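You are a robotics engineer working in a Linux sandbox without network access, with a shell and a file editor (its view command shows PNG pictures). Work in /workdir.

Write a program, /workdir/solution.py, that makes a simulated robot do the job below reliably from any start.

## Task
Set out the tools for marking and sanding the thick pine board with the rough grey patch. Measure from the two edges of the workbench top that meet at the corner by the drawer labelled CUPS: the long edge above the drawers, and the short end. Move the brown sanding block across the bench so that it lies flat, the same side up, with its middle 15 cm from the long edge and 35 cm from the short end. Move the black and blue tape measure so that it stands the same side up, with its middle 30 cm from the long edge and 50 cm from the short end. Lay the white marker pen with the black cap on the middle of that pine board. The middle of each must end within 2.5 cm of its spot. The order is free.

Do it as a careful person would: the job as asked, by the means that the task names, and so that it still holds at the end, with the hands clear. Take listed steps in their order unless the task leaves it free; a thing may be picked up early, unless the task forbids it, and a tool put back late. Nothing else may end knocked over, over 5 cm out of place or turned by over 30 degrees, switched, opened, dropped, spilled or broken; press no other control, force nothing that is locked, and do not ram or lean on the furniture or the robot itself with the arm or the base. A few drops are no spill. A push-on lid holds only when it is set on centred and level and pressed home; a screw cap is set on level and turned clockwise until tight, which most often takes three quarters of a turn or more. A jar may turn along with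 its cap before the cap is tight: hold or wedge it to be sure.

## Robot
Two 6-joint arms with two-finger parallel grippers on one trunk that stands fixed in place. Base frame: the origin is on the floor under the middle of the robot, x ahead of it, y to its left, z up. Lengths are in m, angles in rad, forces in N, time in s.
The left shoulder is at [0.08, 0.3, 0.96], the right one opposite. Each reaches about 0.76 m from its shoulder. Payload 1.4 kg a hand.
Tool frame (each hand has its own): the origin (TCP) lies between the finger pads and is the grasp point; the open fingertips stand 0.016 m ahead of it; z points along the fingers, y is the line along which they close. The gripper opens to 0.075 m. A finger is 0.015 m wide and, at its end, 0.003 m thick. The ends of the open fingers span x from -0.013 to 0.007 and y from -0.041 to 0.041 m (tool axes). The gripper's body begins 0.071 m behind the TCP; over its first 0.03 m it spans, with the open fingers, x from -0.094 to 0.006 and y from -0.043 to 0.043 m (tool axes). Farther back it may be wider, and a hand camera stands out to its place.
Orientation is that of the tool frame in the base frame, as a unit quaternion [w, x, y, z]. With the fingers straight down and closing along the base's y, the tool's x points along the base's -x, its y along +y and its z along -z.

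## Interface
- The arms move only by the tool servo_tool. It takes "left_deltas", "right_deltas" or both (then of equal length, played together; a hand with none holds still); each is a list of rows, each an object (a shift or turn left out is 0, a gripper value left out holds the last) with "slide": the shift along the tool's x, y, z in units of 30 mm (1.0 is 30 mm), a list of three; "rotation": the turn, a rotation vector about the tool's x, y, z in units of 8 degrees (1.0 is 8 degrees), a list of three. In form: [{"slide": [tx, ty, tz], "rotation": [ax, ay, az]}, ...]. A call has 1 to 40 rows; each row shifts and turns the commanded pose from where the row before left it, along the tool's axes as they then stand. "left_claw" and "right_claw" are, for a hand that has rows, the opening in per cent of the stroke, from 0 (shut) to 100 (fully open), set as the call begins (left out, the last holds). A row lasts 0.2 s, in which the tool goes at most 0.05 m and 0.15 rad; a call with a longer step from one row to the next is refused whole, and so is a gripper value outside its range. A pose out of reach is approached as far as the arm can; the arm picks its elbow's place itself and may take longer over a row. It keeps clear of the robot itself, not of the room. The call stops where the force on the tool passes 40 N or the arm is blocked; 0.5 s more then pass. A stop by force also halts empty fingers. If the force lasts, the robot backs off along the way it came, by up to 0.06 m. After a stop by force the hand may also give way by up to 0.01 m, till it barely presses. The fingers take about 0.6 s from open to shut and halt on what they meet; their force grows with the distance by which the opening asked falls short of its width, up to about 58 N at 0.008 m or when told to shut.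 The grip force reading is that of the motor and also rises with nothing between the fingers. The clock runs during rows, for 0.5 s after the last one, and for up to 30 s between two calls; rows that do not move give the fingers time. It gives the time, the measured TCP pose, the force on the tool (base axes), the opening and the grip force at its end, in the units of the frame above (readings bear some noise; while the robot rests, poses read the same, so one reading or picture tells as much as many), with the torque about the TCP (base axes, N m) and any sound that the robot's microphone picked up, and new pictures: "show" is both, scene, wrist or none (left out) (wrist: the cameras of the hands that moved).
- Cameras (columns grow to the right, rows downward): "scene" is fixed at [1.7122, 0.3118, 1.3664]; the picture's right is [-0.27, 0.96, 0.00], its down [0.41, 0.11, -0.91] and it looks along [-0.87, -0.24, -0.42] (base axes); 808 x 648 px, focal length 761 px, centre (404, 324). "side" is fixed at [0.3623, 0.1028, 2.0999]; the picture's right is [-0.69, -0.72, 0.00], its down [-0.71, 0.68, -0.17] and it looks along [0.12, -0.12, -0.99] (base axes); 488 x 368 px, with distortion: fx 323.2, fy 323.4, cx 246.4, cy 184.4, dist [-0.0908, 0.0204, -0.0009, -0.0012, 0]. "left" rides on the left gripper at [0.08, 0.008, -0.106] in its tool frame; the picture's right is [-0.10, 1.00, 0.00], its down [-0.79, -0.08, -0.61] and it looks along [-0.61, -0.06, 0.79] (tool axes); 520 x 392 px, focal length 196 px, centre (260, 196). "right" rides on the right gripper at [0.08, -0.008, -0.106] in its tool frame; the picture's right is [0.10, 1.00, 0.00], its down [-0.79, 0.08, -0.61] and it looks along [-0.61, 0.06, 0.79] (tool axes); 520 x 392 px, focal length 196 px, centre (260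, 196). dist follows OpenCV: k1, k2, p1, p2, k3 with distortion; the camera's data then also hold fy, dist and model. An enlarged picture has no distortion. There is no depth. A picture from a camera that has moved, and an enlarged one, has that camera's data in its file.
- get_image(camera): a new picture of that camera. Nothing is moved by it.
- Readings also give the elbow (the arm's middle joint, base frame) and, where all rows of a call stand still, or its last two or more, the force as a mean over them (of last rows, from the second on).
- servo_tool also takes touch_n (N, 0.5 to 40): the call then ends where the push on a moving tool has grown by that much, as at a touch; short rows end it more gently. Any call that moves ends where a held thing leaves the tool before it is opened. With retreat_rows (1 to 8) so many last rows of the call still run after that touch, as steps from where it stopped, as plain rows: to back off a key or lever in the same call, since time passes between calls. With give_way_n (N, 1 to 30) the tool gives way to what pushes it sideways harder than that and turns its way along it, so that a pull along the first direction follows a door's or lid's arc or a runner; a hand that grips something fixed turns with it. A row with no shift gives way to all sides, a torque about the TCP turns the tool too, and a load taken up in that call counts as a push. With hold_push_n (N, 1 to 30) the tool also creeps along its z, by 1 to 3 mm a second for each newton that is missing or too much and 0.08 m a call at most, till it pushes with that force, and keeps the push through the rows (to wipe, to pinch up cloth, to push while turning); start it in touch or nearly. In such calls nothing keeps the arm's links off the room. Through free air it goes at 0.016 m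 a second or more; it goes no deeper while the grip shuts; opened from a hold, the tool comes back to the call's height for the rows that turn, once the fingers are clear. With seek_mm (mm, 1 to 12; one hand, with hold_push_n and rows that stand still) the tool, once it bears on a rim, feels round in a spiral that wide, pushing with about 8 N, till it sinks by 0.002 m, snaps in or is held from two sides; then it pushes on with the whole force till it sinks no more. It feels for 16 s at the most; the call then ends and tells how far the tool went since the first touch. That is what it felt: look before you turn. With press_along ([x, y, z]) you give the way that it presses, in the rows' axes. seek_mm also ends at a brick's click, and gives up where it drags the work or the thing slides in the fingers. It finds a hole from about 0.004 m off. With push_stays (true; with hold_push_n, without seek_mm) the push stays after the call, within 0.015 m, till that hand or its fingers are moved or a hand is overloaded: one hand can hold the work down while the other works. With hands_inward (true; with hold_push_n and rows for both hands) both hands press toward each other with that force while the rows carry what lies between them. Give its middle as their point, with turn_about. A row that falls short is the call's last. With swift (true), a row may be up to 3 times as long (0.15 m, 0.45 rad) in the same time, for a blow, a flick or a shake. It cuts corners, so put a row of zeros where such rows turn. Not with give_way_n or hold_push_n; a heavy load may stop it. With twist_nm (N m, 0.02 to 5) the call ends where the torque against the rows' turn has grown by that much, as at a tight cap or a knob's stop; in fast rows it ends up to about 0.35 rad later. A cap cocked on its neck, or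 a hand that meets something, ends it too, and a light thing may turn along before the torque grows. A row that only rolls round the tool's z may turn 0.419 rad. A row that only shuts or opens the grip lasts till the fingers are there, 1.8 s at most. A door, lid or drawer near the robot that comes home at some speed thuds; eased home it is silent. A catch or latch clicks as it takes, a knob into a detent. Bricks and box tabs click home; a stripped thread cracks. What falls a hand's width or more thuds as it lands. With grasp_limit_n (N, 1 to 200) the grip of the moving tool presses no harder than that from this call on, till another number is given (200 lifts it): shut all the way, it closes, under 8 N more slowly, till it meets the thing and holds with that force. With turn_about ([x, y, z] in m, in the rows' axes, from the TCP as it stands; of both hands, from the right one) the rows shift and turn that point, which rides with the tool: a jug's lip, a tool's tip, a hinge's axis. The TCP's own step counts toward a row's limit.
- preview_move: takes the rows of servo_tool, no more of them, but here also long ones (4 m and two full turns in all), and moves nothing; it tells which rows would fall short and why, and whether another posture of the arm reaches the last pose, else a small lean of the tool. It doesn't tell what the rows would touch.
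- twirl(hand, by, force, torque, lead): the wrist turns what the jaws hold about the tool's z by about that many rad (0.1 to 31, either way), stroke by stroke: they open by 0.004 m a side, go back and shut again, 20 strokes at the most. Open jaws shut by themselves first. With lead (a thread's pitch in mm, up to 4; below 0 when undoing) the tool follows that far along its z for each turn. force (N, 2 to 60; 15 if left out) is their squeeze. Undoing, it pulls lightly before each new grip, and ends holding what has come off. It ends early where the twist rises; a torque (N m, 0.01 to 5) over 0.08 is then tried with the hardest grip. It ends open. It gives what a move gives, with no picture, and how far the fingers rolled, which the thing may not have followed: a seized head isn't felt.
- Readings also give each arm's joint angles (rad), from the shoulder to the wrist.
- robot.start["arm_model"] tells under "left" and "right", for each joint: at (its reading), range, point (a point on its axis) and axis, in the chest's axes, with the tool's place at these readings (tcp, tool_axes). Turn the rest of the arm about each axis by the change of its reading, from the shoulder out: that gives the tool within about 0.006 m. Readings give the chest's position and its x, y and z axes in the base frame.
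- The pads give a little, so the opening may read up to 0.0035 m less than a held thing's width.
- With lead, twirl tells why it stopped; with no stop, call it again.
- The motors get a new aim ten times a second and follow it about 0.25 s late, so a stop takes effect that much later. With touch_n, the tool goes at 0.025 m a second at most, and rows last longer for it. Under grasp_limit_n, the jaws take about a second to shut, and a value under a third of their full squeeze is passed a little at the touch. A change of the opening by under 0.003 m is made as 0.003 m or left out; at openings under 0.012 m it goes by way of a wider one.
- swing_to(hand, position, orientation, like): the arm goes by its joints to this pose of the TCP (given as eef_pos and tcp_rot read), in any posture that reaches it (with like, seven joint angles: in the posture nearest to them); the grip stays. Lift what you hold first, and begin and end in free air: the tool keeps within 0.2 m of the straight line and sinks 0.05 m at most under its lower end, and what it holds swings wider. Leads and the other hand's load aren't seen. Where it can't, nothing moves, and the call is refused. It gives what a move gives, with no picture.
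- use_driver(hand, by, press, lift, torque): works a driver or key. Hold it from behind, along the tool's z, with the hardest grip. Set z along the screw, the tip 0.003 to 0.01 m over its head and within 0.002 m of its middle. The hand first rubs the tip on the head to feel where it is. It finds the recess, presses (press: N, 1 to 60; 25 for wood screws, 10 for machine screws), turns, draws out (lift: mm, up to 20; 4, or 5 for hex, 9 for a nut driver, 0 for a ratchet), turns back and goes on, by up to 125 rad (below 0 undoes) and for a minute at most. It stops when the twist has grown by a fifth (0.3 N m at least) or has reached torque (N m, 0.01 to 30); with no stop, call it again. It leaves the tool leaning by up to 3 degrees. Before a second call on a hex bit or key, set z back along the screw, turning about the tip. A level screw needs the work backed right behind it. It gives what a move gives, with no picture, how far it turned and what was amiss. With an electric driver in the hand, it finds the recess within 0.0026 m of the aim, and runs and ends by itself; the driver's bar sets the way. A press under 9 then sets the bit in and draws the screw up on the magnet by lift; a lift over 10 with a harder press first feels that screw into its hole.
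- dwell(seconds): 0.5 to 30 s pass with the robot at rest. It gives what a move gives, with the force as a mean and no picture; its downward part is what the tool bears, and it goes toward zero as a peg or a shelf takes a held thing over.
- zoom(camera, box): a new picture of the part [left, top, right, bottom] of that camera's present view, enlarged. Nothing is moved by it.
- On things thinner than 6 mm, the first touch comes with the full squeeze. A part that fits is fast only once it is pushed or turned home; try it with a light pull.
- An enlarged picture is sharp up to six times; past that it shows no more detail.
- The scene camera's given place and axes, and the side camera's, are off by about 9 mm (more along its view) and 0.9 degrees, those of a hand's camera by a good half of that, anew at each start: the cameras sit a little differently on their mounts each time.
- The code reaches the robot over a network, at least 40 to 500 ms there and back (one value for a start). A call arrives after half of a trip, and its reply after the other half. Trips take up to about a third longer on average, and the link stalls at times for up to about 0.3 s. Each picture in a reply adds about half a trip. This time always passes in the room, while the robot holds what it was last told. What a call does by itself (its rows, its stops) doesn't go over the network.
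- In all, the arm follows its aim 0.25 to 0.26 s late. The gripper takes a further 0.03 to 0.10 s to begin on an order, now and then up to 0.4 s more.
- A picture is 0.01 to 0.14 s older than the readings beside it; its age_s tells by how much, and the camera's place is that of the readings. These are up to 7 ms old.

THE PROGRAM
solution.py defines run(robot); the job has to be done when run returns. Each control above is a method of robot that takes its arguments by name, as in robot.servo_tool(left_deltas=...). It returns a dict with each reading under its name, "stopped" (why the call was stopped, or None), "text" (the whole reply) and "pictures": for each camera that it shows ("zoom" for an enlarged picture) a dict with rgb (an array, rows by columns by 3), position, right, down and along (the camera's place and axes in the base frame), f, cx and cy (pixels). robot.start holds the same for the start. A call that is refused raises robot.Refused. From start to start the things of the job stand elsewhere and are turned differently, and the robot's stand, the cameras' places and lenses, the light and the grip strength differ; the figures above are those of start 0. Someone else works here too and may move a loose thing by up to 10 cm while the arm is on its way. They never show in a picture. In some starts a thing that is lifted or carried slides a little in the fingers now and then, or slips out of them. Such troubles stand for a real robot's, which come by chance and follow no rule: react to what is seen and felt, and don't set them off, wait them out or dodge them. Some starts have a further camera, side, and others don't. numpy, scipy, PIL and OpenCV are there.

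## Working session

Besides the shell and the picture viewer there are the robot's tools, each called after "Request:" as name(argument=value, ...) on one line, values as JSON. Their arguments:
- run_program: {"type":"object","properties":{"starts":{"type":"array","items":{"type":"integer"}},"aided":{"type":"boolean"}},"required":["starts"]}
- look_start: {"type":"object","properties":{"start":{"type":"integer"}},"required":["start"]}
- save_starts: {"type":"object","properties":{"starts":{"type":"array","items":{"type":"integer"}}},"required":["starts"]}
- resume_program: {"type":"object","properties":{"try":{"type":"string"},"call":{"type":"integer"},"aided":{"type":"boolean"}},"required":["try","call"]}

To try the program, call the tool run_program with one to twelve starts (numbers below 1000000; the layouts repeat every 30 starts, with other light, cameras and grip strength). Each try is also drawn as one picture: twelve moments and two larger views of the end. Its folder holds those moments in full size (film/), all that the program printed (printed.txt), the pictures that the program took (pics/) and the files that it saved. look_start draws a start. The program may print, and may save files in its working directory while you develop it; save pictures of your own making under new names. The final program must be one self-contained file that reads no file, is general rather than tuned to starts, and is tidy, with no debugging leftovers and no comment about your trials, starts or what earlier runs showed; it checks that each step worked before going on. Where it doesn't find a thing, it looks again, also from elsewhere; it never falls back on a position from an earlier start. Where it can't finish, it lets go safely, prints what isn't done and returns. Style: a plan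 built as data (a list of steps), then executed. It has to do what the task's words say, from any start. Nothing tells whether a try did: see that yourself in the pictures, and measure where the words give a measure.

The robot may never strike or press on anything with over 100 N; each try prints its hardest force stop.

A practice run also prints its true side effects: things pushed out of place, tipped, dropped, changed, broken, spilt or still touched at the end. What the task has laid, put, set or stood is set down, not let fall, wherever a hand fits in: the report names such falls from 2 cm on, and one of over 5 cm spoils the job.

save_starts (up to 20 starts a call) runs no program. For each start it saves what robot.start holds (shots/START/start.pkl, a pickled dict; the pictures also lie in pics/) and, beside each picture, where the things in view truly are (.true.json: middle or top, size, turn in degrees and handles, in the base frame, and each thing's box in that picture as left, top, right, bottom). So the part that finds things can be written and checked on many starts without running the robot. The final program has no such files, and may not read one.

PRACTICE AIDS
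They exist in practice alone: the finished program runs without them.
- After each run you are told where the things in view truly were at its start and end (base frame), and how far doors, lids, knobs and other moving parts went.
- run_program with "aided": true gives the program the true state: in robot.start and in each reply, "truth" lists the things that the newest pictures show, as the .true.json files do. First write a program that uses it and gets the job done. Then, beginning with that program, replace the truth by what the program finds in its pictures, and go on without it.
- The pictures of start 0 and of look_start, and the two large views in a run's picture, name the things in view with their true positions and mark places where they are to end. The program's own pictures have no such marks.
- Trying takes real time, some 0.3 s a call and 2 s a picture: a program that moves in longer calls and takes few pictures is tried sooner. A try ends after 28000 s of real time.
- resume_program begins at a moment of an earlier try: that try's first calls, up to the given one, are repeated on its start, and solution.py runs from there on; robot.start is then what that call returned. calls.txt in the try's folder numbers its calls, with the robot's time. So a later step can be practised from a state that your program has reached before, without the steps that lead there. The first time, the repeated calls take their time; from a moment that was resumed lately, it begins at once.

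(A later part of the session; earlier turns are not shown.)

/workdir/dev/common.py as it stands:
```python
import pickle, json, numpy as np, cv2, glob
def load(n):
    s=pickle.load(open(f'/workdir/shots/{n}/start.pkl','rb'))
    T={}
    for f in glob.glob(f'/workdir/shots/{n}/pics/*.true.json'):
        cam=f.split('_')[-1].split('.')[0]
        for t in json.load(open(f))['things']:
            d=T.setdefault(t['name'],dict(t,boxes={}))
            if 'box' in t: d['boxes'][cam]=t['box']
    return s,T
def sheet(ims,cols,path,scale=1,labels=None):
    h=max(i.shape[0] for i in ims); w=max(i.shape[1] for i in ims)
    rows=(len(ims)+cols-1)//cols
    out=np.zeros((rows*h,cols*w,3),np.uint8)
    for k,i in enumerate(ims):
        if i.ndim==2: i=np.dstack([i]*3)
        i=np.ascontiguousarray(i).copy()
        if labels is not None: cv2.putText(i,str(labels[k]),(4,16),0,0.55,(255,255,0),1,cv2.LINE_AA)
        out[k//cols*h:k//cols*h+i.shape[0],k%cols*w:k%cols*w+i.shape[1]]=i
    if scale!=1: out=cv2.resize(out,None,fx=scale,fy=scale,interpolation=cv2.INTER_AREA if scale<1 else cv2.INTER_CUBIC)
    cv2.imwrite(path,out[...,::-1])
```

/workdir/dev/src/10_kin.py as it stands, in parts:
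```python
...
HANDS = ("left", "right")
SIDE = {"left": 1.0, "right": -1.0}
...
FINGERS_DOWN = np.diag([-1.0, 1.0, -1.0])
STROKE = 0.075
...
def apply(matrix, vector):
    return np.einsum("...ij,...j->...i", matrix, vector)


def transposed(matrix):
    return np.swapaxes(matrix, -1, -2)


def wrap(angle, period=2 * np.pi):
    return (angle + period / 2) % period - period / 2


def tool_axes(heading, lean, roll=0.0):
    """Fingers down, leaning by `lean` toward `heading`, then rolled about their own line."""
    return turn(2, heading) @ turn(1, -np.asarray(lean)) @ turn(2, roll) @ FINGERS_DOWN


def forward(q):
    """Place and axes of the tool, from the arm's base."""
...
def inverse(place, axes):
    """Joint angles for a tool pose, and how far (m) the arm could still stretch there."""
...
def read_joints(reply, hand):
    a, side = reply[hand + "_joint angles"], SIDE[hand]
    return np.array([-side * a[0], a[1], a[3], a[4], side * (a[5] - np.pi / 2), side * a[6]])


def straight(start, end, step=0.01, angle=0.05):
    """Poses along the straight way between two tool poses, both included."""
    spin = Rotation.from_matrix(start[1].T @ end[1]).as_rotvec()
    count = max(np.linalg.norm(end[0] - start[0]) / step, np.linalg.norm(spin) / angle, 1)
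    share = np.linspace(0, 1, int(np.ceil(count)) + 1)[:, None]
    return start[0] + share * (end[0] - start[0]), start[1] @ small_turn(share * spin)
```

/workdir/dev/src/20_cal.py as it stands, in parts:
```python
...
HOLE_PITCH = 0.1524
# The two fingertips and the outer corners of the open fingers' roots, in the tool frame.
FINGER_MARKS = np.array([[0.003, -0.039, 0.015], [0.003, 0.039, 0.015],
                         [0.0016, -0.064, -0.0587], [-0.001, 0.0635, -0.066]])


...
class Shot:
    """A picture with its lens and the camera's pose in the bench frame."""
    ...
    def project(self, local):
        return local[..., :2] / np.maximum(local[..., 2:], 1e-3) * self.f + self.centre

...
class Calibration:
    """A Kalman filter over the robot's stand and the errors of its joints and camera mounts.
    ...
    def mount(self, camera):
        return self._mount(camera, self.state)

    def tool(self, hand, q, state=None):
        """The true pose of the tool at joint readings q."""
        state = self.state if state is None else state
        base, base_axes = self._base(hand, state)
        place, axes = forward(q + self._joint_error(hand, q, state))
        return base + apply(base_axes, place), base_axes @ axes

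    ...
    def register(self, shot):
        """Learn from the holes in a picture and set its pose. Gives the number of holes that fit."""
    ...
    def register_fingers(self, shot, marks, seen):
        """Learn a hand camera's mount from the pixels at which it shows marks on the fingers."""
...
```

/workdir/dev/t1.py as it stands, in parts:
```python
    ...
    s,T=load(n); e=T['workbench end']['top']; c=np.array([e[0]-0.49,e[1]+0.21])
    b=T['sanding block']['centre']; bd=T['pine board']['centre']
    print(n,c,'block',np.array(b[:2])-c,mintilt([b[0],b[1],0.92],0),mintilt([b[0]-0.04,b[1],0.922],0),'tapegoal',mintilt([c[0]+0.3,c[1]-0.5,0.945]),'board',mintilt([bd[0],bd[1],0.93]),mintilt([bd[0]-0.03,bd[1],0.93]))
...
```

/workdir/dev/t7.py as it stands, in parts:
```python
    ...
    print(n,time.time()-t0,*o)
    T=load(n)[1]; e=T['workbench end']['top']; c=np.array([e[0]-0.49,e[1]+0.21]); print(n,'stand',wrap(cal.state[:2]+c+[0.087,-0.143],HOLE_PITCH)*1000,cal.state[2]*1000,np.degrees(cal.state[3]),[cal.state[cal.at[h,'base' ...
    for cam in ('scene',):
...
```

View /workdir/view/a.png

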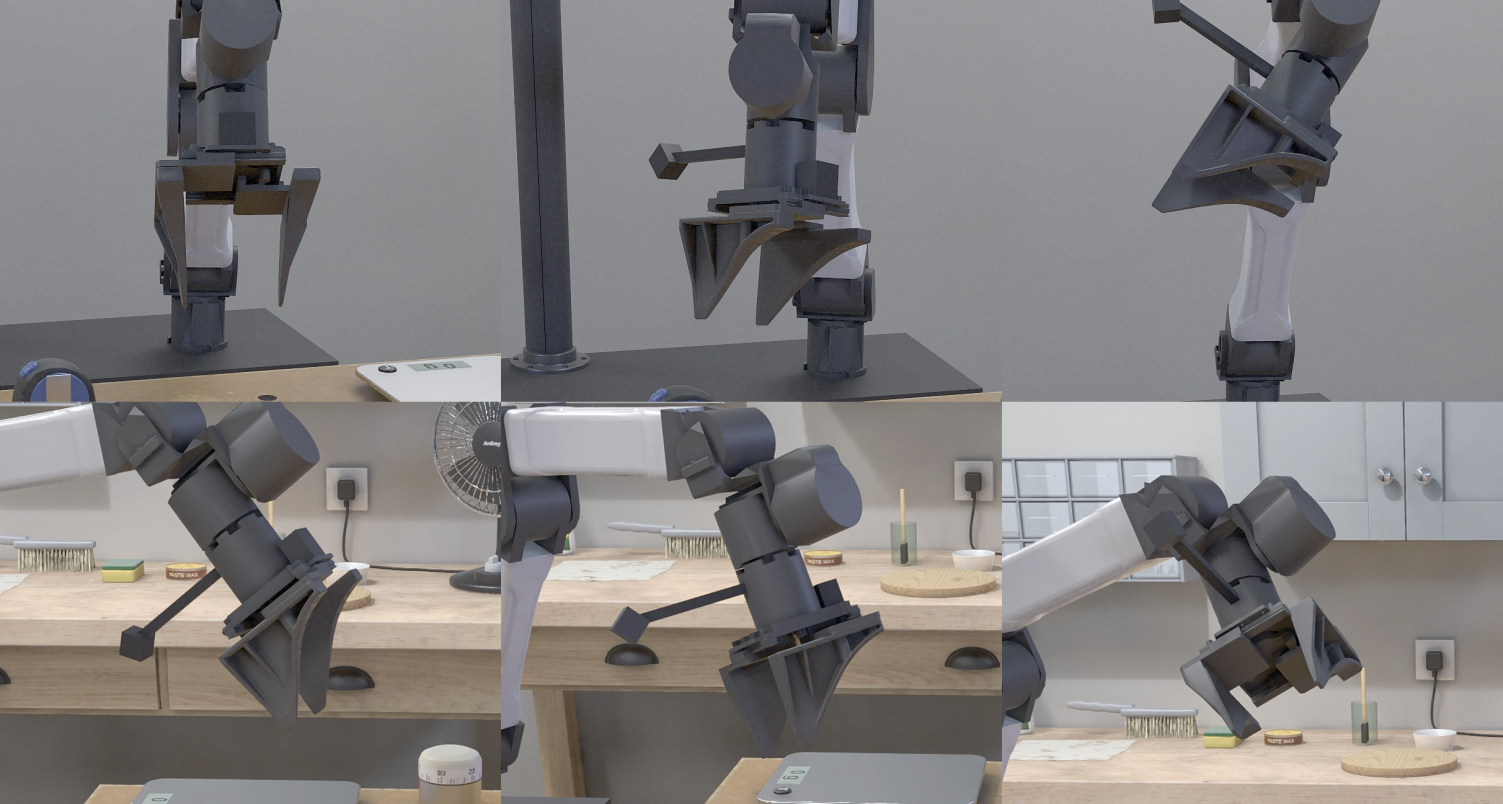

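```bash
cd /workdir/dev; cat > src/15_hand.py <<'E'


def box_corners(low, high):
    return np.array(list(itertools.product(*zip(low, high))), float)


def hand_parts(opening):
    """The corners of the two fingers, the gripper's body and its motor, in the tool frame."""
    finger = np.vstack([box_corners((-0.012, 0, 0.016), (0.006, 0.003, 0.016))[::2],
                        [[0.006, 0, -0.071], [0.004, 0.028, -0.071], [0.004, 0.028, -0.06],
                         [-0.094, 0, -0.06], [-0.094, 0.02, -0.06], [-0.094, 0.02, -0.071]]])
    finger = finger + [0, opening / 2, 0]
    return [finger * [1, -1, 1], finger,
            box_corners((-0.094, -0.043, -0.101), (0.006, 0.043, -0.06)),
            box_corners((-0.074, -0.025, -0.14), (-0.014, 0.025, -0.1))]


def hand_points(opening, camera_mount):
    """Points all over the hand and its camera, in the tool frame."""
    place, axes = camera_mount
    camera = place + box_corners((-0.011, -0.011, -0.024), (0.011, 0.011, 0.0)) @ axes.T
    share = np.linspace(0, 1, 7)[:, None]
    points = np.vstack([a + share * (b - a) for part in hand_parts(opening)
                        for a, b in itertools.combinations(part, 2)])
    points = points[np.unique(np.round(points / 0.015), axis=0, return_index=True)[1]]
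    return np.vstack([points, *hand_parts(opening), camera])
E
python - <<'E'
import re
s=open('/workdir/dev/src/20_cal.py').read()
s=s.replace('''# The two fingertips and the outer corners of the open fingers' roots, in the tool frame.
FINGER_MARKS = np.array([[0.003, -0.039, 0.015], [0.003, 0.039, 0.015],
                         [0.0016, -0.064, -0.0587], [-0.001, 0.0635, -0.066]])
''','''OPEN_FINGERTIPS = np.array([[0.003, -0.039, 0.015], [0.003, 0.039, 0.015]])
''')
open('/workdir/dev/src/20_cal.py','w').write(s)
E
cat > t9.py <<'E'
exec(open('src/10_kin.py').read()+open('src/15_hand.py').read()+open('src/20_cal.py').read())
from common import *
np.set_printoptions(precision=1,suppress=True,linewidth=190)
ims=[]
for n in (16,7,11):
    L=pickle.load(open(f'../runs/005_start{n}/log.pkl','rb')); cal=Calibration(L[0][1]); S={'left':[],'right':[]}
    for t,r in [x for x in L if x[0][0] in HANDS and x[0][1]=='look']:
        h=t[0]; p=r['pictures'][h]; S[h].append(Shot(h,p['rgb'],p['f'],np.array([p['cx'],p['cy']])-0.5,read_joints(r,h)))
    for h in HANDS:
        shots=S[h][6:10]; s=shots[0]
        pl,ax=cal.mounts[h]; g=s.project((OPEN_FINGERTIPS-pl)@ax)
        st=np.array([cv2.GaussianBlur(s.rgb,(0,0),0.7) for s in shots]).astype(float)
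        w=(st[...,0]-st[...,2]).max(0); m=(w<0.4*np.median(w[150:200,220:300])).astype(np.uint8)
        _,lab=cv2.connectedComponents(m); pts=np.argwhere(lab==lab[350,260])[:,::-1].astype(float); out=[]
        for gg in g:
            p=pts[np.linalg.norm(pts-gg,axis=1)<25]; top=p[:,1].min(); out.append([p[p[:,1]<=top+1,0].mean(),top-0.5])
        print(cal.register_fingers(s,OPEN_FINGERTIPS,np.array(out)),cal.state[cal.at[h,'mount']]*1000)
        pl,ax=cal.mount(h); im=S[h][8].rgb.copy()
        for part in hand_parts(0.075):
            px=s.project((part-pl)@ax); cv2.polylines(im,[cv2.convexHull(np.round(px).astype(np.int32))],True,(0,255,0))
        ims.append(im)
print(len(hand_points(0.075,cal.mount('left'))))
sheet(ims,3,'../view/a.png')
E
python t9.py
```

```text
True [-3.3 -3.2  2.   1.5 -0.8  0.1]
True [-2.8  5.1  2.  -0.7 -0.5 -3.2]
True [ 1.9 -1.8 -4.8  0.6 -0.4  1. ]
True [-1.7  0.3  1.5 -0.  -0.3 -0.1]
True [-6.3  0.5  3.5 -1.3 -1.5  1.1]
True [ 2.5  1.6 -5.2 -0.  -0.3 -1.9]
317
```

View /workdir/view/a.png

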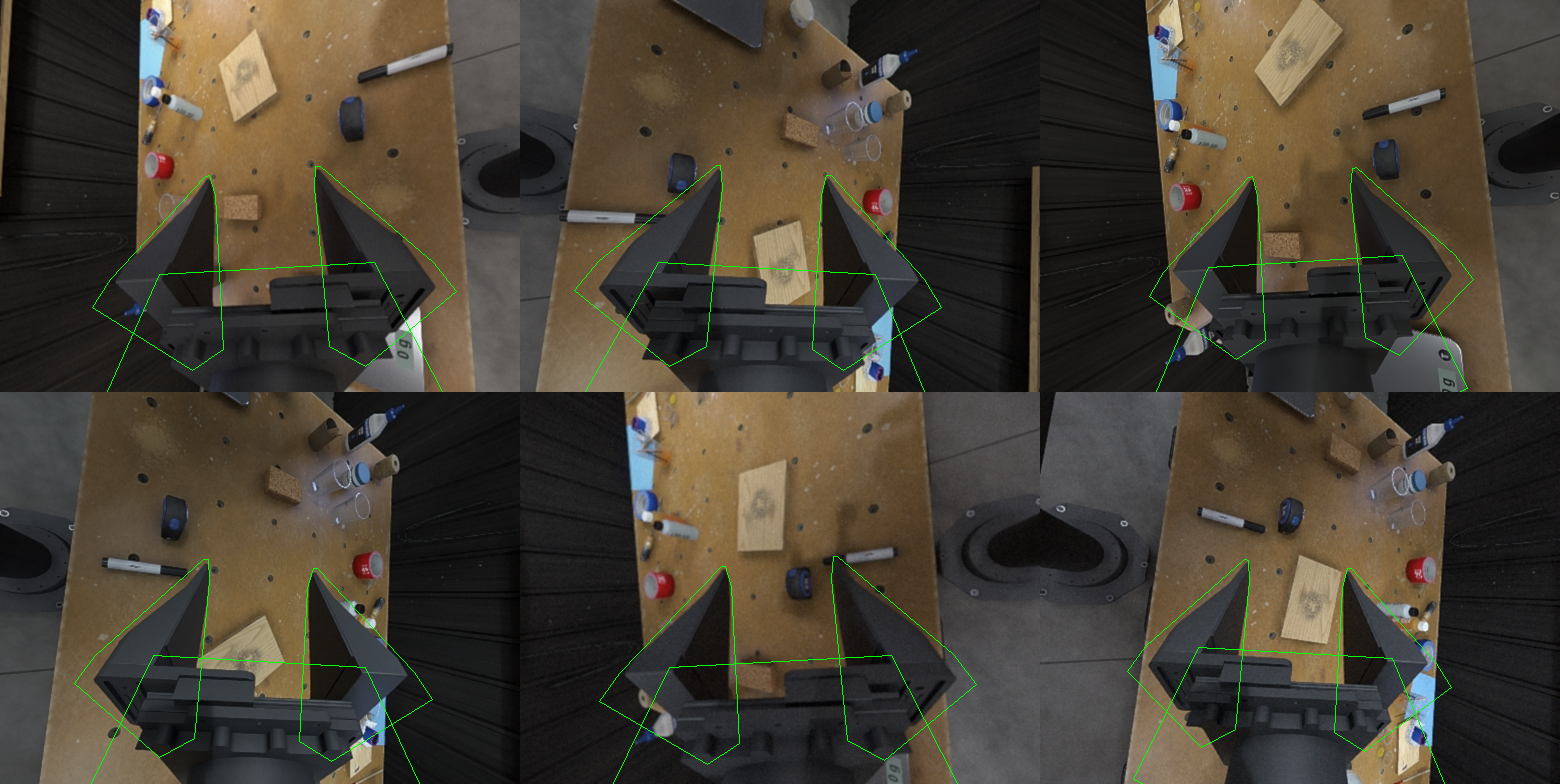

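```bash
cd /workdir/dev; cat > src/30_arm.py <<'E'


# ----------------------------------------------------------------------------------------------
# Driving an arm.
# ----------------------------------------------------------------------------------------------
ROW_SHIFT, ROW_TURN, ROWS_A_CALL = 0.03, np.radians(8), 40


class Arm:
    """One arm with its gripper and camera, driven by where its tool truly is."""

    def __init__(self, robot, hand, calibration):
        self.robot, self.hand, self.calibration = robot, hand, calibration
        self.reply = robot.start
        self.aim = forward(self.joints)

    @property
    def joints(self):
        return read_joints(self.reply, self.hand)

    @property
    def pose(self):
        return self.calibration.tool(self.hand, self.joints)

    @property
    def opening(self):
        return self.reply[self.hand + "_opening"]

    @property
    def trail(self):
        """How far each joint rests short of what it is told."""
        return inverse(*self.aim)[0] - self.joints

    def follow(self, places, axes, rest=1, **options):
        """Play commanded poses, one a row. Tells whether the arm got through them."""
        places, axes = np.vstack([self.aim[0], places]), np.concatenate([self.aim[1][None], axes])
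        back = transposed(axes[:-1])
        slides = apply(back, np.diff(places, axis=0)) / ROW_SHIFT
        turns = Rotation.from_matrix(back @ axes[1:]).as_rotvec() / ROW_TURN
        rows = [{"slide": s.tolist(), "rotation": t.tolist()} for s, t in zip(slides, turns)]
        rows += [{"slide": [0, 0, 0]}] * rest
        for first in range(0, len(rows), ROWS_A_CALL):
            batch = {self.hand + "_deltas": rows[first:first + ROWS_A_CALL]}
            self.reply = self.robot.servo_tool(**batch, **options)
            if self.reply["stopped"] or "out of reach" in self.reply["text"]:
                self.aim = forward(self.joints)
                return False
        self.aim = places[-1], axes[-1]
        return True

    def swing(self, q):
        """Go by the joints to the readings q."""
        start = inverse(*self.aim)[0]
        places, axes = forward(np.linspace(start, q, 60))
        shift = np.linalg.norm(np.diff(places, axis=0), axis=-1).max() / 0.035
        spin = Rotation.from_matrix(transposed(axes[:-1]) @ axes[1:]).magnitude().max() / 0.12
        return self.follow(*forward(np.linspace(start, q, int(59 * max(shift, spin)) + 2)[1:]), rest=2)

    def slide(self, place, axes, step=0.01, trail=None, **options):
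        """Go straight to a true pose, `step` metres a row."""
        q = self.calibration.joints(self.hand, place, axes)[0] + (self.trail if trail is None else trail)
        places, axes = straight(self.aim, forward(q), step)
        return self.follow(places[1:], axes[1:], **options)

    def grip(self, opening, **options):
        options[self.hand + "_claw"] = float(np.clip(100 * opening / STROKE, 0, 100))
        return self.follow(self.aim[0][None], self.aim[1][None], rest=4, **options)

    def shoot(self):
        picture = self.robot.get_image(camera=self.hand)["pictures"][self.hand]
        shot = Shot(self.hand, picture["rgb"], picture["f"], np.array([picture["cx"], picture["cy"]]) - 0.5,
                    self.joints)
        self.mask(shot, self.opening)
        return shot

    def mask(self, shot, opening):
        place, axes = self.calibration.mount(self.hand)
        mask = np.zeros(shot.rgb.shape[:2], np.uint8)
        for part in hand_parts(opening):
            cv2.fillConvexPoly(mask, cv2.convexHull(np.int32(shot.project((part - place) @ axes).round())), 1)
        shot.hidden = cv2.dilate(mask, np.ones((7, 7))) > 0
E
cat > devtail.py <<'E'


import pickle
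class Recorder:
    def __init__(s, robot):
        s._r=robot; s.start=robot.start; s.Refused=robot.Refused; s.log=[('start',{},robot.start)]; s.truth={}; s._see(robot.start)
    def _see(s,r):
        for t in r.get('truth') or []: s.truth[t['name']]=t
    def __getattr__(s,name):
        f=getattr(s._r,name)
        def call(**kw):
            r=f(**kw); s.log.append((name,kw,r)); s._see(r); return r
        return call
    def save(s): pickle.dump(s.log,open('log.pkl','wb'))
E
cat > exp2.py <<'E'
def Q(sg,yaw,q2,q3,tilt,roll,side):
    return np.array([sg*np.radians(yaw),q2,q3,np.pi-np.radians(tilt)-q2-q3,sg*np.radians(side),sg*np.radians(roll)])
POSES=[(-20,0.45,0.9,20,-90,30),(-30,0.2,0.8,42,-110,30),(-10,0.5,0.6,35,100,-35),(-35,0.45,0.9,20,90,-30)]
def tips(cal,shots):
    s=shots[0]; pl,ax=cal.mounts[s.camera]; g=s.project((OPEN_FINGERTIPS-pl)@ax)
    st=np.array([cv2.GaussianBlur(s.rgb,(0,0),0.7) for s in shots]).astype(float)
    w=(st[...,0]-st[...,2]).max(0); m=(w<0.4*np.median(w[150:200,220:300])).astype(np.uint8)
    _,lab=cv2.connectedComponents(m); pts=np.argwhere(lab==lab[350,260])[:,::-1].astype(float); out=[]
    for gg in g:
        p=pts[np.linalg.norm(pts-gg,axis=1)<25]; top=p[:,1].min(); out.append([p[p[:,1]<=top+1,0].mean(),top-0.5])
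    return cal.register_fingers(s,OPEN_FINGERTIPS,np.array(out))
def run(robot):
    np.set_printoptions(precision=1,suppress=True,linewidth=200)
    robot=Recorder(robot)
    try: exp(robot)
    finally: robot.save()
def exp(robot):
    cal=Calibration(robot.start); arms={h:Arm(robot,h,cal) for h in HANDS}
    for a in arms.values():
        p,R=a.aim
        if p[2]<0.05: P,A=straight(a.aim,(np.r_[p[:2],0.07],R),0.03); a.follow(P[1:],A[1:])
    a=arms['left']; shots=[]
    for P in POSES: a.swing(Q(1,*P)); shots.append(a.shoot())
    print('tips',tips(cal,shots))
    for s in shots: a.mask(s,0.075)
    w=[s for s in shots[::-1] if not cal.register(s)]; print('unreg',len(w),[cal.register(s) for s in w])
    robot.get_image(camera='side')
    e=robot.truth['workbench end']['top']; L=np.array([e[0]-0.49+0.086,e[1]+0.21-0.143]); o=-cal.state[:2]; o=np.r_[o+wrap(L-o,HOLE_PITCH),0.9]; print('origin',o*1000)
    def T(n):
        robot.get_image(camera='side'); t=robot.truth[n]; return np.array(t['middle'])-o
    def rep(tag,p,R):
        pp,RR=a.pose; f=a.reply.get('left_mean force',a.reply['left_wrist_force'])
        print(tag,'err',(pp-p)*1000,np.degrees(Rotation.from_matrix(RR@R.T).as_rotvec()),'trail',(a.aim[0]-forward(a.joints)[0])*1000,'F',np.array(f),'open %.1f %.0f'%(a.opening*1000,a.reply['left_grip_force']),a.reply['stopped'])
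    b=T('sanding block'); R=tool_axes(0,np.radians(45)); g=np.r_[b[:2],0.02]; ready=g-0.08*R[:,2]
    print('block',b*1000,cal.joints('left',g,R)[1])
    a.swing(cal.joints('left',ready+[0,0,0.05],R)[0]); rep('hover',ready+[0,0,0.05],R); print(cal.register(a.shoot()))
    a.slide(ready,R); rep('ready',ready,R); print(cal.register(a.shoot()))
    for k in range(3): a.slide(ready,R); rep('settle',ready,R)
    a.shoot()
    mid=g-0.04*R[:,2]
    a.slide(mid,R,touch_n=8); rep('mid',mid,R); print(cal.register(a.shoot()))
    a.slide(g,R,touch_n=8); rep('g',g,R); a.slide(g,R,touch_n=8); rep('g2',g,R); print(cal.register(a.shoot()))
    a.grip(0,grasp_limit_n=30); rep('grip',g,R); print('moved',(T('sanding block')-b)*1000)
    up=g+[0,0,0.02]; a.slide(up,R); rep('up',up,R); print('moved',(T('sanding block')-b)*1000); a.shoot()
    c=up+[-0.06,0.03,0]; a.slide(c,R); rep('carry',c,R); print('moved',(T('sanding block')-b)*1000)
    d=c-[0,0,0.035]; a.slide(d,R,step=0.004,touch_n=6); rep('down',c-[0,0,0.02],R); print('moved',(T('sanding block')-b)*1000); print(a.reply['text'][:400])
    a.grip(0.075); rep('open',c-[0,0,0.02],R); print('moved',(T('sanding block')-b)*1000)
    e=c-0.08*R[:,2]-[0,0,0.02]; a.slide(e,R); rep('back',e,R); print('moved',(T('sanding block')-b)*1000); a.shoot()
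E
cat src/10_kin.py src/15_hand.py src/20_cal.py src/30_arm.py devtail.py exp2.py > ../solution.py
python - <<'E'
import sys; sys.path.insert(0,'/workdir/dev')
from common import *
for n in range(30):
    s,T=load(n); e=T['workbench end']['top']; c=np.array([e[0]-0.49,e[1]+0.21])
    print(n,np.round(c,2),*[(k[:4],np.round(T[k]['middle'][:2],2).tolist()) for k in ('sanding block','tape measure','marker pen','pine board') if k in T])
print(T['pine board'])
E
```

```text
Traceback (most recent call last):
  File "<stdin>", line 5, in <module>
KeyError: 'middle'
```

```bash
cd /workdir/dev; python - <<'E'
from common import *
s,T=load(3)
for k in ('sanding block','tape measure','marker pen','pine board','kitchen scale'): print(T[k])
E
```

```text
{'name': 'sanding block', 'centre': [0.65, 0.163, 0.915], 'size': [0.11, 0.062, 0.03], 'yaw': 0.0, 'tilt': 0, 'foot_top_z': [0.9, 0.93], 'box': [264, 170, 284, 199], 'boxes': {'side': [264, 170, 284, 199], 'scene': [422, 321, 476, 350], 'right': [448, 288, 508, 319], 'left': [200, 266, 223, 302]}}
{'name': 'tape measure', 'centre': [0.472, -0.1, 0.933], 'size': [0.072, 0.032, 0.067], 'yaw': -90.0, 'tilt': 1, 'foot_top_z': [0.9, 0.967], 'box': [218, 122, 236, 137], 'boxes': {'side': [218, 122, 236, 137], 'scene': [292, 325, 327, 361], 'right': [400, 250, 458, 290], 'left': [0, 224, 59, 269]}}
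{'name': 'marker pen', 'centre': [0.506, -0.231, 0.909], 'size': [0.135, 0.02, 0.018], 'yaw': 0.0, 'tilt': 0, 'foot_top_z': [0.9, 0.918], 'box': [191, 116, 203, 145], 'boxes': {'side': [191, 116, 203, 145], 'scene': [247, 362, 294, 389], 'left': [0, 267, 13, 272]}}
{'name': 'pine board', 'centre': [0.611, -0.367, 0.909], 'size': [0.2, 0.14, 0.019], 'yaw': -174.0, 'tilt': 0, 'foot_top_z': [0.9, 0.919], 'box': [141, 121, 181, 170], 'boxes': {'side': [141, 121, 181, 170], 'scene': [169, 384, 312, 461], 'right': [250, 263, 312, 300], 'left': [0, 277, 33, 305]}}
{'name': 'kitchen scale', 'centre': [0.48, 0.39, 0.909], 'size': [0.17, 0.22, 0.018], 'yaw': -90.0, 'tilt': 0, 'foot_top_z': [0.9, 0.918], 'box': [310, 133, 357, 189], 'boxes': {'side': [310, 133, 357, 189], 'scene': [403, 284, 498, 315], 'left': [263, 169, 391, 270]}}
```

```bash
cd /workdir/dev; sed -i "s/t\['middle'\]/t['centre']/" exp2.py; cat src/10_kin.py src/15_hand.py src/20_cal.py src/30_arm.py devtail.py exp2.py > ../solution.py
python - <<'E'
from common import *
for n in range(30):
    s,T=load(n); e=T['workbench end']['top']; c=np.array([e[0]-0.49,e[1]+0.21])
    print(n,np.round(c,2),*[k[:4]+' %.2f %.2f'%tuple(T[k]['centre'][:2]) for k in ('sanding block','tape measure','marker pen','pine board') if k in T])
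E
```

```text
0 [0.31 0.51] sand 0.53 0.12 tape 0.47 0.03 mark 0.38 -0.26 pine 0.64 -0.33
1 [0.31 0.56] sand 0.66 0.17 tape 0.46 0.13 mark 0.39 -0.20 pine 0.62 -0.25
2 [0.31 0.56] sand 0.62 0.22 tape 0.54 0.03 mark 0.42 -0.23 pine 0.64 -0.24
3 [0.31 0.51] sand 0.65 0.16 tape 0.47 -0.10 mark 0.51 -0.23 pine 0.61 -0.37
4 [0.31 0.51] sand 0.66 0.21 tape 0.45 0.03 mark 0.50 -0.14 pine 0.67 -0.28
5 [0.36 0.61] sand 0.80 0.33 tape 0.53 0.15 mark 0.41 -0.12 pine 0.69 -0.15
6 [0.36 0.61] sand 0.60 0.23 tape 0.49 0.19 mark 0.46 -0.20 pine 0.69 -0.13
7 [0.31 0.56] sand 0.71 0.21 tape 0.45 0.04 mark 0.42 -0.06 pine 0.63 -0.25
8 [0.31 0.56] sand 0.59 0.19 tape 0.47 0.12 mark 0.40 0.04 pine 0.58 -0.19
9 [0.36 0.41] sand 0.76 0.01 tape 0.50 -0.04 mark 0.47 -0.17 pine 0.72 -0.32
10 [0.36 0.56] sand 0.62 0.19 tape 0.55 0.03 mark 0.54 -0.20 pine 0.71 -0.10
11 [0.36 0.56] sand 0.75 0.31 tape 0.60 0.09 mark 0.48 0.04 pine 0.69 -0.10
12 [0.31 0.61] sand 0.59 0.30 tape 0.55 0.05 mark 0.38 -0.10 pine 0.61 -0.19
13 [0.31 0.56] sand 0.59 0.23 tape 0.50 0.03 mark 0.40 -0.15 pine 0.61 -0.25
14 [0.31 0.61] sand 0.68 0.28 tape 0.54 0.09 mark 0.44 0.01 pine 0.46 -0.19
15 [0.36 0.51] sand 0.77 0.14 tape 0.50 0.05 mark 0.50 -0.10 pine 0.70 -0.18
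16 [0.31 0.46] sand 0.73 0.10 tape 0.46 -0.06 mark 0.38 -0.14 pine 0.71 -0.25
17 [0.31 0.56] sand 0.70 0.30 tape 0.48 -0.04 mark 0.40 -0.20 pine 0.67 -0.18
18 [0.31 0.46] sand 0.60 0.20 tape 0.47 -0.05 mark 0.37 -0.15 pine 0.57 -0.24
19 [0.31 0.56] sand 0.64 0.24 tape 0.52 0.03 mark 0.39 -0.28 pine 0.60 -0.24
20 [0.31 0.56] sand 0.65 0.27 tape 0.58 -0.01 mark 0.36 -0.10 pine 0.56 -0.19
21 [0.31 0.56] sand 0.58 0.15 tape 0.49 0.08 mark 0.39 -0.15 pine 0.51 -0.34
22 [0.36 0.61] sand 0.52 0.35 tape 0.61 0.15 mark 0.41 -0.12 pine 0.63 -0.16
23 [0.31 0.61] sand 0.64 0.29 tape 0.44 0.02 mark 0.38 -0.10 pine 0.62 -0.20
24 [0.31 0.56] sand 0.66 0.25 tape 0.52 0.06 mark 0.37 -0.15 pine 0.64 -0.11
25 [0.31 0.61] sand 0.56 0.21 tape 0.44 0.20 mark 0.42 0.01 pine 0.43 -0.14
26 [0.31 0.56] sand 0.54 0.17 tape 0.50 0.05 mark 0.41 -0.23 pine 0.59 -0.25
27 [0.31 0.61] sand 0.57 0.28 tape 0.47 0.02 mark 0.41 -0.17 pine 0.62 -0.14
28 [0.41 0.66] sand 0.83 0.30 tape 0.56 0.15 mark 0.47 -0.17 pine 0.74 -0.02
29 [0.31 0.56] sand 0.61 0.20 tape 0.44 0.06 mark 0.42 -0.22 pine 0.66 -0.11
```

Request:
run_program(starts=[1,4], aided=true)

```text
start 1: the program ran to its end; ended at 56 s after 37 calls; force stops 0; side effects: none; picture: runs/006_start1/film.png
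truly, at the start (base frame, m): marker pen middle [0.385, -0.197, 0.909], turned 0.0 degrees; pine board middle [0.618, -0.251, 0.909], turned -32.0 degrees; tape measure middle [0.462, 0.133, 0.933], turned -90.0 degrees; workbench top [0.9, -0.47, 0.9], turned -90.0 degrees; sanding block middle [0.661, 0.17, 0.915], turned 0.0 degrees; workbench end top [0.8, 0.35, 0.9], turned -90.0 degrees; kitchen scale tare button middle [0.394, 0.385, 0.919], slid to -0.0 (shut 0.0, open 0.002); kitchen scale middle [0.48, 0.44, 0.909], turned -90.0 degrees; cups drawer middle [0.514, 0.234, 0.746], slid to 0.0 (shut 0.0, open 0.33); tools drawer middle [0.514, -0.556, 0.746], slid to 0.0 (shut 0.0, open 0.33); dial middle [0.68, 0.49, 0.948], turned to 0.0 degrees (shut 0.0, open 355.0); kitchen timer middle [0.68, 0.49, 0.917], turned -75.0 degrees
truly, at the end (base frame, m): marker pen middle [0.385, -0.197, 0.909], turned 0.0 degrees; pine board middle [0.618, -0.251, 0.909], turned -32.0 degrees; tape measure middle [0.462, 0.133, 0.933], turned -90.0 degrees; workbench top [0.9, -0.47, 0.9], turned -90.0 degrees; sanding block middle [0.661, 0.17, 0.915], turned 0.0 degrees; workbench end top [0.8, 0.35, 0.9], turned -90.0 degrees; cups drawer middle [0.514, 0.234, 0.746], slid to 0.0 (shut 0.0, open 0.33); kitchen scale middle [0.48, 0.44, 0.909], turned -90.0 degrees; mixing cup middle [0.85, 0.26, 0.947], turned -90.0 degrees; dial middle [0.68, 0.49, 0.948], turned to 0.0 degrees (shut 0.0, open 355.0); kitchen timer middle [0.68, 0.49, 0.917], turned -75.0 degrees; stirring stick middle [0.818, 0.389, 0.955], turned -95.0 degrees; stirring stick middle [0.828, 0.39, 0.951], turned -95.0 degrees; stirring stick middle [0.838, 0.388, 0.954], turned -94.0 degrees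; stick tin middle [0.83, 0.4, 0.934], turned -90.0 degrees; mixing cup middle [0.95, 0.2, 0.947], turned -90.0 degrees
truly, parts that move: kitchen scale tare button slides from 0 (shut) to 2 (open) mm: -0 at the start, -0 to -0 on the way, -0 at the end; cups drawer slides from 0 (shut) to 330 (open) mm: 0 at the start, 0 to 0 on the way, 0 at the end; tools drawer slides from 0 (shut) to 330 (open) mm: 0 at the start, 0 to 0 on the way, 0 at the end; dial turns from 0 (shut) to 355 (open) degrees: 0 at the start, 0 to 0 on the way, 0 at the end; tape drawer slides from 0 (shut) to 330 (open) mm: 0 at the start, 0 to 0 on the way, 0 at the end
-0.5 -0.2 -0.3] trail [ 3.8  3.9 -4.9] F [-3.6  0.4 -0.1] open 75.0 0 None
7
ready err [ 2.8  1.8 -0.4] [0.1 0.1 0.1] trail [ 0.8  2.2 -4.4] F [ 5.5 -2.4  3.4] open 75.0 0 None
4
settle err [ 0.9  0.7 -5. ] [ 0.2  0.6 -0.2] trail [0.  1.6 0.6] F [ 3.1 -0.9  1.7] open 75.0 0 None
settle err [-0.7  0.3 -8.3] [0.5 0.6 0.1] trail [0.8 1.2 8.9] F [-2.1  0.3 -1.1] open 75.0 0 None
settle err [-0.5  2.2 -4.2] [0.4 0.4 0.1] trail [ 1.3 -0.9 13.1] F [-0.7 -0.3 -4.3] open 75.0 0 None
mid err [-27.3   0.6  26.5] [ 0.3 -0.   0. ] trail [0. 0. 0.] F [1.5 0.3 0.3] open 75.0 0 stopped in row 1 (left hand): the force on the tool changed by as much as was asked; the commanded pose now lies on the row's line, as far along as the tool got
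4
g err [-55.    3.5  52.2] [0.4 0.2 0.3] trail [0. 0. 0.] F [ 2.  -1.7  0.5] open 75.0 0 stopped in row 2 (left hand): the force on the tool changed by as much as was asked; the commanded pose now lies on the row's line, as far along as the tool got
g2 err [-54.2   3.3  49.9] [0.4 0.4 0.3] trail [0. 0. 0.] F [ 1.2 -0.6  0. ] open 75.0 0 stopped in row 2 (left hand): the force on the tool changed by as much as was asked; the commanded pose now lies on the row's line, as far along as the tool got
4
grip err [-53.5   2.7  51.2] [0.3 0.1 0.3] trail [-0.4  0.1 -0.8] F [ 2.6 -0.9  0.7] open 0.0 29 None
moved [0. 0. 0.]
up err [-1.9 -3.2  7.1] [-0.  -0.4  0. ] trail [ 1.4  3.2 -7.8] F [-4.9  0.5 -1. ] open 0.0 29 None
moved [0. 0. 0.]
carry err [ 8.6 -0.2  4.9] [-0.4 -2.4  0.2] trail [ -8.    3.1 -11.8] F [ 5.7 -1.5  2.4] open 0.0 29 None
moved [0. 0. 0.]
down err [10.6 -1.5 25.1] [-0.5 -3.3  0.1] trail [0. 0. 0.] F [-7.9  1.5 -2.4] open 0.0 29 stopped in row 4 (left hand): the force on the tool changed by as much as was asked; the commanded pose now lies on the row's line, as far along as the tool got
moved [0. 0. 0.]
time: 48.9
left_eef_pos: [0.6173, 0.2002, 0.9383]
left_tcp_rot: [0.394, 0.004, 0.919, -0.007]
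left_wrist_force: [-7.9, 1.5, -2.4]
left_wrist_torque: [0.0, -0.06, -0.02]
left_opening: 0.0
left_grip_force: 29.1
left_joint angles: [0.206, 0.625, 0.0, 1.335, 0.379, 1.702, 0.14]
left_elbow: [0.231, 0.2639, 1.1741]
right_eef_pos: [0.2374, -0.4616, 1.0342]
right_tcp_rot: [0.003, 0.003, 1.0, 0.0]
right_wr
open err [10.8 -0.3 25.1] [-0.5 -3.3  0.2] trail [-0.2 -1.1  0. ] F [-2.4  0.3 -1. ] open 75.0 0 None
moved [0. 0. 0.]
back err [ 3.4  1.2 -3.5] [ 0.1  0.3 -0.3] trail [-3.5 -2.2  3.5] F [ 4.7 -0.9  0.5] open 75.0 0 None
moved [0. 0. 0.]

start 4: the program ran to its end; ended at 47 s after 37 calls; force stops 0; side effects: none; picture: runs/006_start4/film.png
truly, at the start (base frame, m): marker pen middle [0.502, -0.139, 0.909], turned 0.0 degrees; pine board middle [0.665, -0.284, 0.909], turned -165.0 degrees; tape measure middle [0.452, 0.03, 0.933], turned -90.0 degrees; workbench top [0.9, -0.52, 0.9], turned -90.0 degrees; sanding block middle [0.664, 0.213, 0.915], turned 0.0 degrees; workbench end top [0.8, 0.3, 0.9], turned -90.0 degrees; kitchen scale tare button middle [0.394, 0.335, 0.919], slid to -0.0 (shut 0.0, open 0.002); kitchen scale middle [0.48, 0.39, 0.909], turned -90.0 degrees; cups drawer middle [0.514, 0.184, 0.746], slid to 0.0 (shut 0.0, open 0.33); dial middle [0.68, 0.44, 0.948], turned to 0.0 degrees (shut 0.0, open 355.0); kitchen timer middle [0.68, 0.44, 0.917], turned -75.0 degrees; tools drawer middle [0.514, -0.606, 0.746], slid to 0.0 (shut 0.0, open 0.33)
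truly, at the end (base frame, m): marker pen middle [0.502, -0.139, 0.909], turned 0.0 degrees; pine board middle [0.665, -0.284, 0.909], turned -165.0 degrees; tape measure middle [0.452, 0.03, 0.933], turned -90.0 degrees; workbench top [0.9, -0.52, 0.9], turned -90.0 degrees; sanding block middle [0.665, 0.209, 0.915], turned 2.0 degrees; workbench end top [0.8, 0.3, 0.9], turned -90.0 degrees; kitchen scale middle [0.48, 0.39, 0.909], turned -90.0 degrees; kitchen scale tare button middle [0.394, 0.335, 0.919], slid to -0.0 (shut 0.0, open 0.002); dial middle [0.68, 0.44, 0.948], turned to 0.0 degrees (shut 0.0, open 355.0); cups drawer middle [0.514, 0.184, 0.746], slid to 0.0 (shut 0.0, open 0.33); kitchen timer middle [0.68, 0.44, 0.917], turned -75.0 degrees; stirring stick middle [0.818, 0.339, 0.955], turned -95.0 degrees; stirring stick middle [0.828, 0.34, 0.951], turned -95.0 degrees; stick tin middle [0.83, 0.35, 0.934], turned -90.0 degrees; stirring stick middle [0.838, 0.338, 0.954], turned -94.0 degrees; mixing cup middle [0.85, 0.21, 0.947], turned -90.0 degrees
truly, parts that move: kitchen scale tare button slides from 0 (shut) to 2 (open) mm: -0 at the start, -0 to -0 on the way, -0 at the end; cups drawer slides from 0 (shut) to 330 (open) mm: 0 at the start, 0 to 0 on the way, 0 at the end; dial turns from 0 (shut) to 355 (open) degrees: 0 at the start, 0 to 0 on the way, 0 at the end; tools drawer slides from 0 (shut) to 330 (open) mm: 0 at the start, 0 to 0 on the way, 0 at the end; tape drawer slides from 0 (shut) to 330 (open) mm: 0 at the start, 0 to 0 on the way, 0 at the end
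-0.4 -0.2 -0.2] trail [ 1.5  1.4 -3.5] F [-4.5  0.5 -1.4] open 75.0 0 None
5
ready err [ 0.2 -1.3 -4.3] [ 0.   0.6 -0.1] trail [1.1 2.7 0.8] F [ 4.8 -1.4  0.7] open 75.0 0 None
3
settle err [ 0.  -0.7 -6.2] [0.4 0.4 0. ] trail [1.1 3.4 7. ] F [ 5.  -2.3  0.7] open 75.0 0 None
settle err [0.7 1.8 1. ] [ 0.  -0.3  0.2] trail [0.3 1.6 6.1] F [ 0.5 -1.5 -1. ] open 75.0 0 None
settle err [-1.7  1.1 -0.5] [0.1 0.3 0. ] trail [2.1 0.6 6.6] F [-0.4 -0.2 -1.2] open 75.0 0 None
mid err [-28.    0.7  30.1] [ 0.  -0.3  0. ] trail [0. 0. 0.] F [ 2.9 -1.1  1.2] open 75.0 0 stopped in row 2 (left hand): the force on the tool changed by as much as was asked; the commanded pose now lies on the row's line, as far along as the tool got
2
g err [-56.2   0.9  52.5] [ 0.2  0.4 -0.1] trail [0. 0. 0.] F [ 6.3 -0.6  1. ] open 75.0 0 stopped in row 2 (left hand): the force on the tool changed by as much as was asked; the commanded pose now lies on the row's line, as far along as the tool got
g2 err [-54.5   0.6  51.8] [ 0.2  0.2 -0.1] trail [0. 0. 0.] F [ 1.7 -0.3  1.4] open 75.0 0 stopped in row 2 (left hand): the force on the tool changed by as much as was asked; the commanded pose now lies on the row's line, as far along as the tool got
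0
grip err [-54.5   0.6  51.8] [ 0.2  0.2 -0.1] trail [0. 0. 0.] F [ 0.6 -0.4  0.1] open 0.0 34 None
moved [0. 0. 0.]
up err [-2.  -0.1  4.8] [ 0.  -0.3  0.4] trail [ 2.   0.1 -4.7] F [-15.2   2.1  -3.2] open 0.0 34 None
moved [0. 0. 0.]
carry err [ 9.2 -1.3  3.8] [-0.1 -1.7  0.1] trail [-6.7  1.3 -7.5] F [ 5.9 -1.4  2.2] open 0.0 34 None
moved [0. 0. 0.]
down err [11.2 -1.  24.1] [-0.2 -2.6 -0.1] trail [0. 0. 0.] F [-2.  -0.5 -0.5] open 0.0 34 stopped in row 3 (left hand): the force on the tool changed by as much as was asked; the commanded pose now lies on the row's line, as far along as the tool got
moved [0. 0. 0.]
time: 42.1
left_eef_pos: [0.6195, 0.244, 0.9401]
left_tcp_rot: [0.392, 0.029, 0.919, -0.008]
left_wrist_force: [-2.0, -0.5, -0.5]
left_wrist_torque: [0.0, -0.04, -0.01]
left_opening: 0.0
left_grip_force: 34.3
left_joint angles: [0.11, 0.606, 0.0, 1.361, 0.37, 1.614, 0.03]
left_elbow: [0.2291, 0.2811, 1.177]
right_eef_pos: [0.2367, -0.4631, 1.0344]
right_tcp_rot: [0.0, 0.002, 1.0, -0.004]
right_wri
open err [10.5 -1.1 23.8] [-0.3 -2.4 -0.1] trail [0.8 0.1 0.3] F [-2.2  0.1 -0.7] open 75.0 0 None
moved [ 1. -4.  0.]
back err [ 2.3  0.4 -2. ] [ 0.2  0.3 -0.2] trail [-1.4 -0.4  2.3] F [5.4 0.2 0.2] open 75.0 0 None
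moved [ 1. -4.  0.]
```

```bash
cd /workdir/dev; cat > exp3.py <<'E'
def run(robot):
    cal=Calibration(robot.start); arms={h:Arm(robot,h,cal) for h in HANDS}
    import pickle
    for a in arms.values():
        p,R=a.aim
        if p[2]<0.05: P,A=straight(a.aim,(np.r_[p[:2],0.07],R),0.03); a.follow(P[1:],A[1:])
    out=[]; rng=np.random.default_rng(1)
    for h in HANDS:
        a=arms[h]
        def log(tag): out.append((h,tag,a.reply['time'],inverse(*a.aim)[0],a.joints,a.reply['stopped']))
        for lean,p in ((45,[0.6,-0.1*SIDE[h],0.09]),(20,[0.42,-0.15*SIDE[h],0.07])):
            R=tool_axes(0,np.radians(lean)); p=np.array(p); q=inverse(p,R)[0]
            a.swing(q); log('swing')
            for k in range(2): a.reply=robot.dwell(seconds=2); log('dwell')
            for sg in (1,-1,-1,1):
                for k in range(8):
                    q=q+sg*np.radians(0.4)*np.array([1,-1,1,-1,1,1]); a.follow(*forward(q[None]),rest=0); log('step')
                a.reply=robot.dwell(seconds=2); log('dwell')
            for k in range(8):
                P,A=straight(a.aim,(p+rng.uniform(-1,1,3)*[0.03,0.05,0.02],R),0.01); a.follow(P[1:],A[1:]); log('line')
                a.reply=robot.dwell(seconds=1); log('dwell')
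        a.swing(inverse(np.array([0.24,0.1*SIDE[h],0.07]),FINGERS_DOWN)[0])
    pickle.dump(out,open('id.pkl','wb'))
E
cat src/10_kin.py src/15_hand.py src/20_cal.py src/30_arm.py exp3.py > ../solution.py
```

```text
(no output)
```

Request:
run_program(starts=[1,9], aided=true)

```text
start 1: the program ran to its end; ended at 317 s after 222 calls; force stops 0; side effects: none; picture: runs/007_start1/film.png
truly, at the start (base frame, m): marker pen middle [0.385, -0.197, 0.909], turned 0.0 degrees; pine board middle [0.618, -0.251, 0.909], turned -32.0 degrees; tape measure middle [0.462, 0.133, 0.933], turned -90.0 degrees; workbench top [0.9, -0.47, 0.9], turned -90.0 degrees; sanding block middle [0.661, 0.17, 0.915], turned 0.0 degrees; workbench end top [0.8, 0.35, 0.9], turned -90.0 degrees; kitchen scale tare button middle [0.394, 0.385, 0.919], slid to -0.0 (shut 0.0, open 0.002); kitchen scale middle [0.48, 0.44, 0.909], turned -90.0 degrees; cups drawer middle [0.514, 0.234, 0.746], slid to 0.0 (shut 0.0, open 0.33); tools drawer middle [0.514, -0.556, 0.746], slid to 0.0 (shut 0.0, open 0.33); dial middle [0.68, 0.49, 0.948], turned to 0.0 degrees (shut 0.0, open 355.0); kitchen timer middle [0.68, 0.49, 0.917], turned -75.0 degrees
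truly, at the end (base frame, m): marker pen middle [0.385, -0.197, 0.909], turned 0.0 degrees; pine board middle [0.618, -0.251, 0.909], turned -32.0 degrees; tape measure middle [0.462, 0.133, 0.933], turned -90.0 degrees; workbench top [0.9, -0.47, 0.9], turned -90.0 degrees; sanding block middle [0.573, 0.163, 0.915], turned 0.0 degrees; workbench end top [0.8, 0.35, 0.9], turned -90.0 degrees; kitchen scale tare button middle [0.394, 0.385, 0.919], slid to -0.0 (shut 0.0, open 0.002); kitchen scale middle [0.48, 0.44, 0.909], turned -90.0 degrees; tools drawer middle [0.514, -0.556, 0.746], slid to 0.0 (shut 0.0, open 0.33); cups drawer middle [0.514, 0.234, 0.746], slid to 0.0 (shut 0.0, open 0.33); dial middle [0.68, 0.49, 0.948], turned to 0.0 degrees (shut 0.0, open 355.0); kitchen timer middle [0.68, 0.49, 0.917], turned -75.0 degrees; tape drawer middle [0.514, -0.161, 0.746], slid to 0.0 (shut 0.0, open 0.33)
truly, parts that move: kitchen scale tare button slides from 0 (shut) to 2 (open) mm: -0 at the start, -0 to -0 on the way, -0 at the end; cups drawer slides from 0 (shut) to 330 (open) mm: 0 at the start, 0 to 0 on the way, 0 at the end; tools drawer slides from 0 (shut) to 330 (open) mm: 0 at the start, 0 to 0 on the way, 0 at the end; dial turns from 0 (shut) to 355 (open) degrees: 0 at the start, 0 to 0 on the way, 0 at the end; tape drawer slides from 0 (shut) to 330 (open) mm: 0 at the start, 0 to 0 on the way, 0 at the end

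start 9: the program ran to its end; ended at 323 s after 224 calls; force stops 5, the hardest at 40 N; side effects: none; picture: runs/007_start9/film.png
truly, at the start (base frame, m): marker pen middle [0.465, -0.169, 0.909], turned 0.0 degrees; pine board middle [0.72, -0.316, 0.909], turned -74.0 degrees; tape measure middle [0.499, -0.043, 0.933], turned -90.0 degrees; workbench top [0.95, -0.62, 0.9], turned -90.0 degrees; sanding block middle [0.762, 0.007, 0.915], turned 0.0 degrees; workbench end top [0.85, 0.2, 0.9], turned -90.0 degrees; kitchen scale tare button middle [0.444, 0.235, 0.919], slid to -0.0 (shut 0.0, open 0.002); kitchen scale middle [0.53, 0.29, 0.909], turned -90.0 degrees; tape drawer middle [0.564, -0.311, 0.746], slid to 0.0 (shut 0.0, open 0.33); cups drawer middle [0.564, 0.084, 0.746], slid to 0.0 (shut 0.0, open 0.33); kitchen timer middle [0.73, 0.34, 0.917], turned -75.0 degrees; dial middle [0.73, 0.34, 0.948], turned to 0.0 degrees (shut 0.0, open 355.0)
truly, at the end (base frame, m): marker pen middle [0.465, -0.169, 0.909], turned 0.0 degrees; pine board middle [0.72, -0.316, 0.909], turned -74.0 degrees; tape measure middle [0.499, -0.043, 0.933], turned -90.0 degrees; workbench top [0.95, -0.62, 0.9], turned -90.0 degrees; sanding block middle [0.762, 0.007, 0.915], turned 0.0 degrees; workbench end top [0.85, 0.2, 0.9], turned -90.0 degrees; kitchen scale tare button middle [0.444, 0.235, 0.919], slid to -0.0 (shut 0.0, open 0.002); kitchen scale middle [0.53, 0.29, 0.909], turned -90.0 degrees; tape drawer middle [0.564, -0.311, 0.746], slid to 0.0 (shut 0.0, open 0.33); dial middle [0.73, 0.34, 0.948], turned to 0.0 degrees (shut 0.0, open 355.0); kitchen timer middle [0.73, 0.34, 0.917], turned -75.0 degrees
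truly, parts that move: kitchen scale tare button slides from 0 (shut) to 2 (open) mm: -0 at the start, -0 to -0 on the way, -0 at the end; tape drawer slides from 0 (shut) to 330 (open) mm: 0 at the start, 0 to 0 on the way, 0 at the end; cups drawer slides from 0 (shut) to 330 (open) mm: 0 at the start, 0 to 0 on the way, 0 at the end; dial turns from 0 (shut) to 355 (open) degrees: 0 at the start, 0 to 0 on the way, 0 at the end
```

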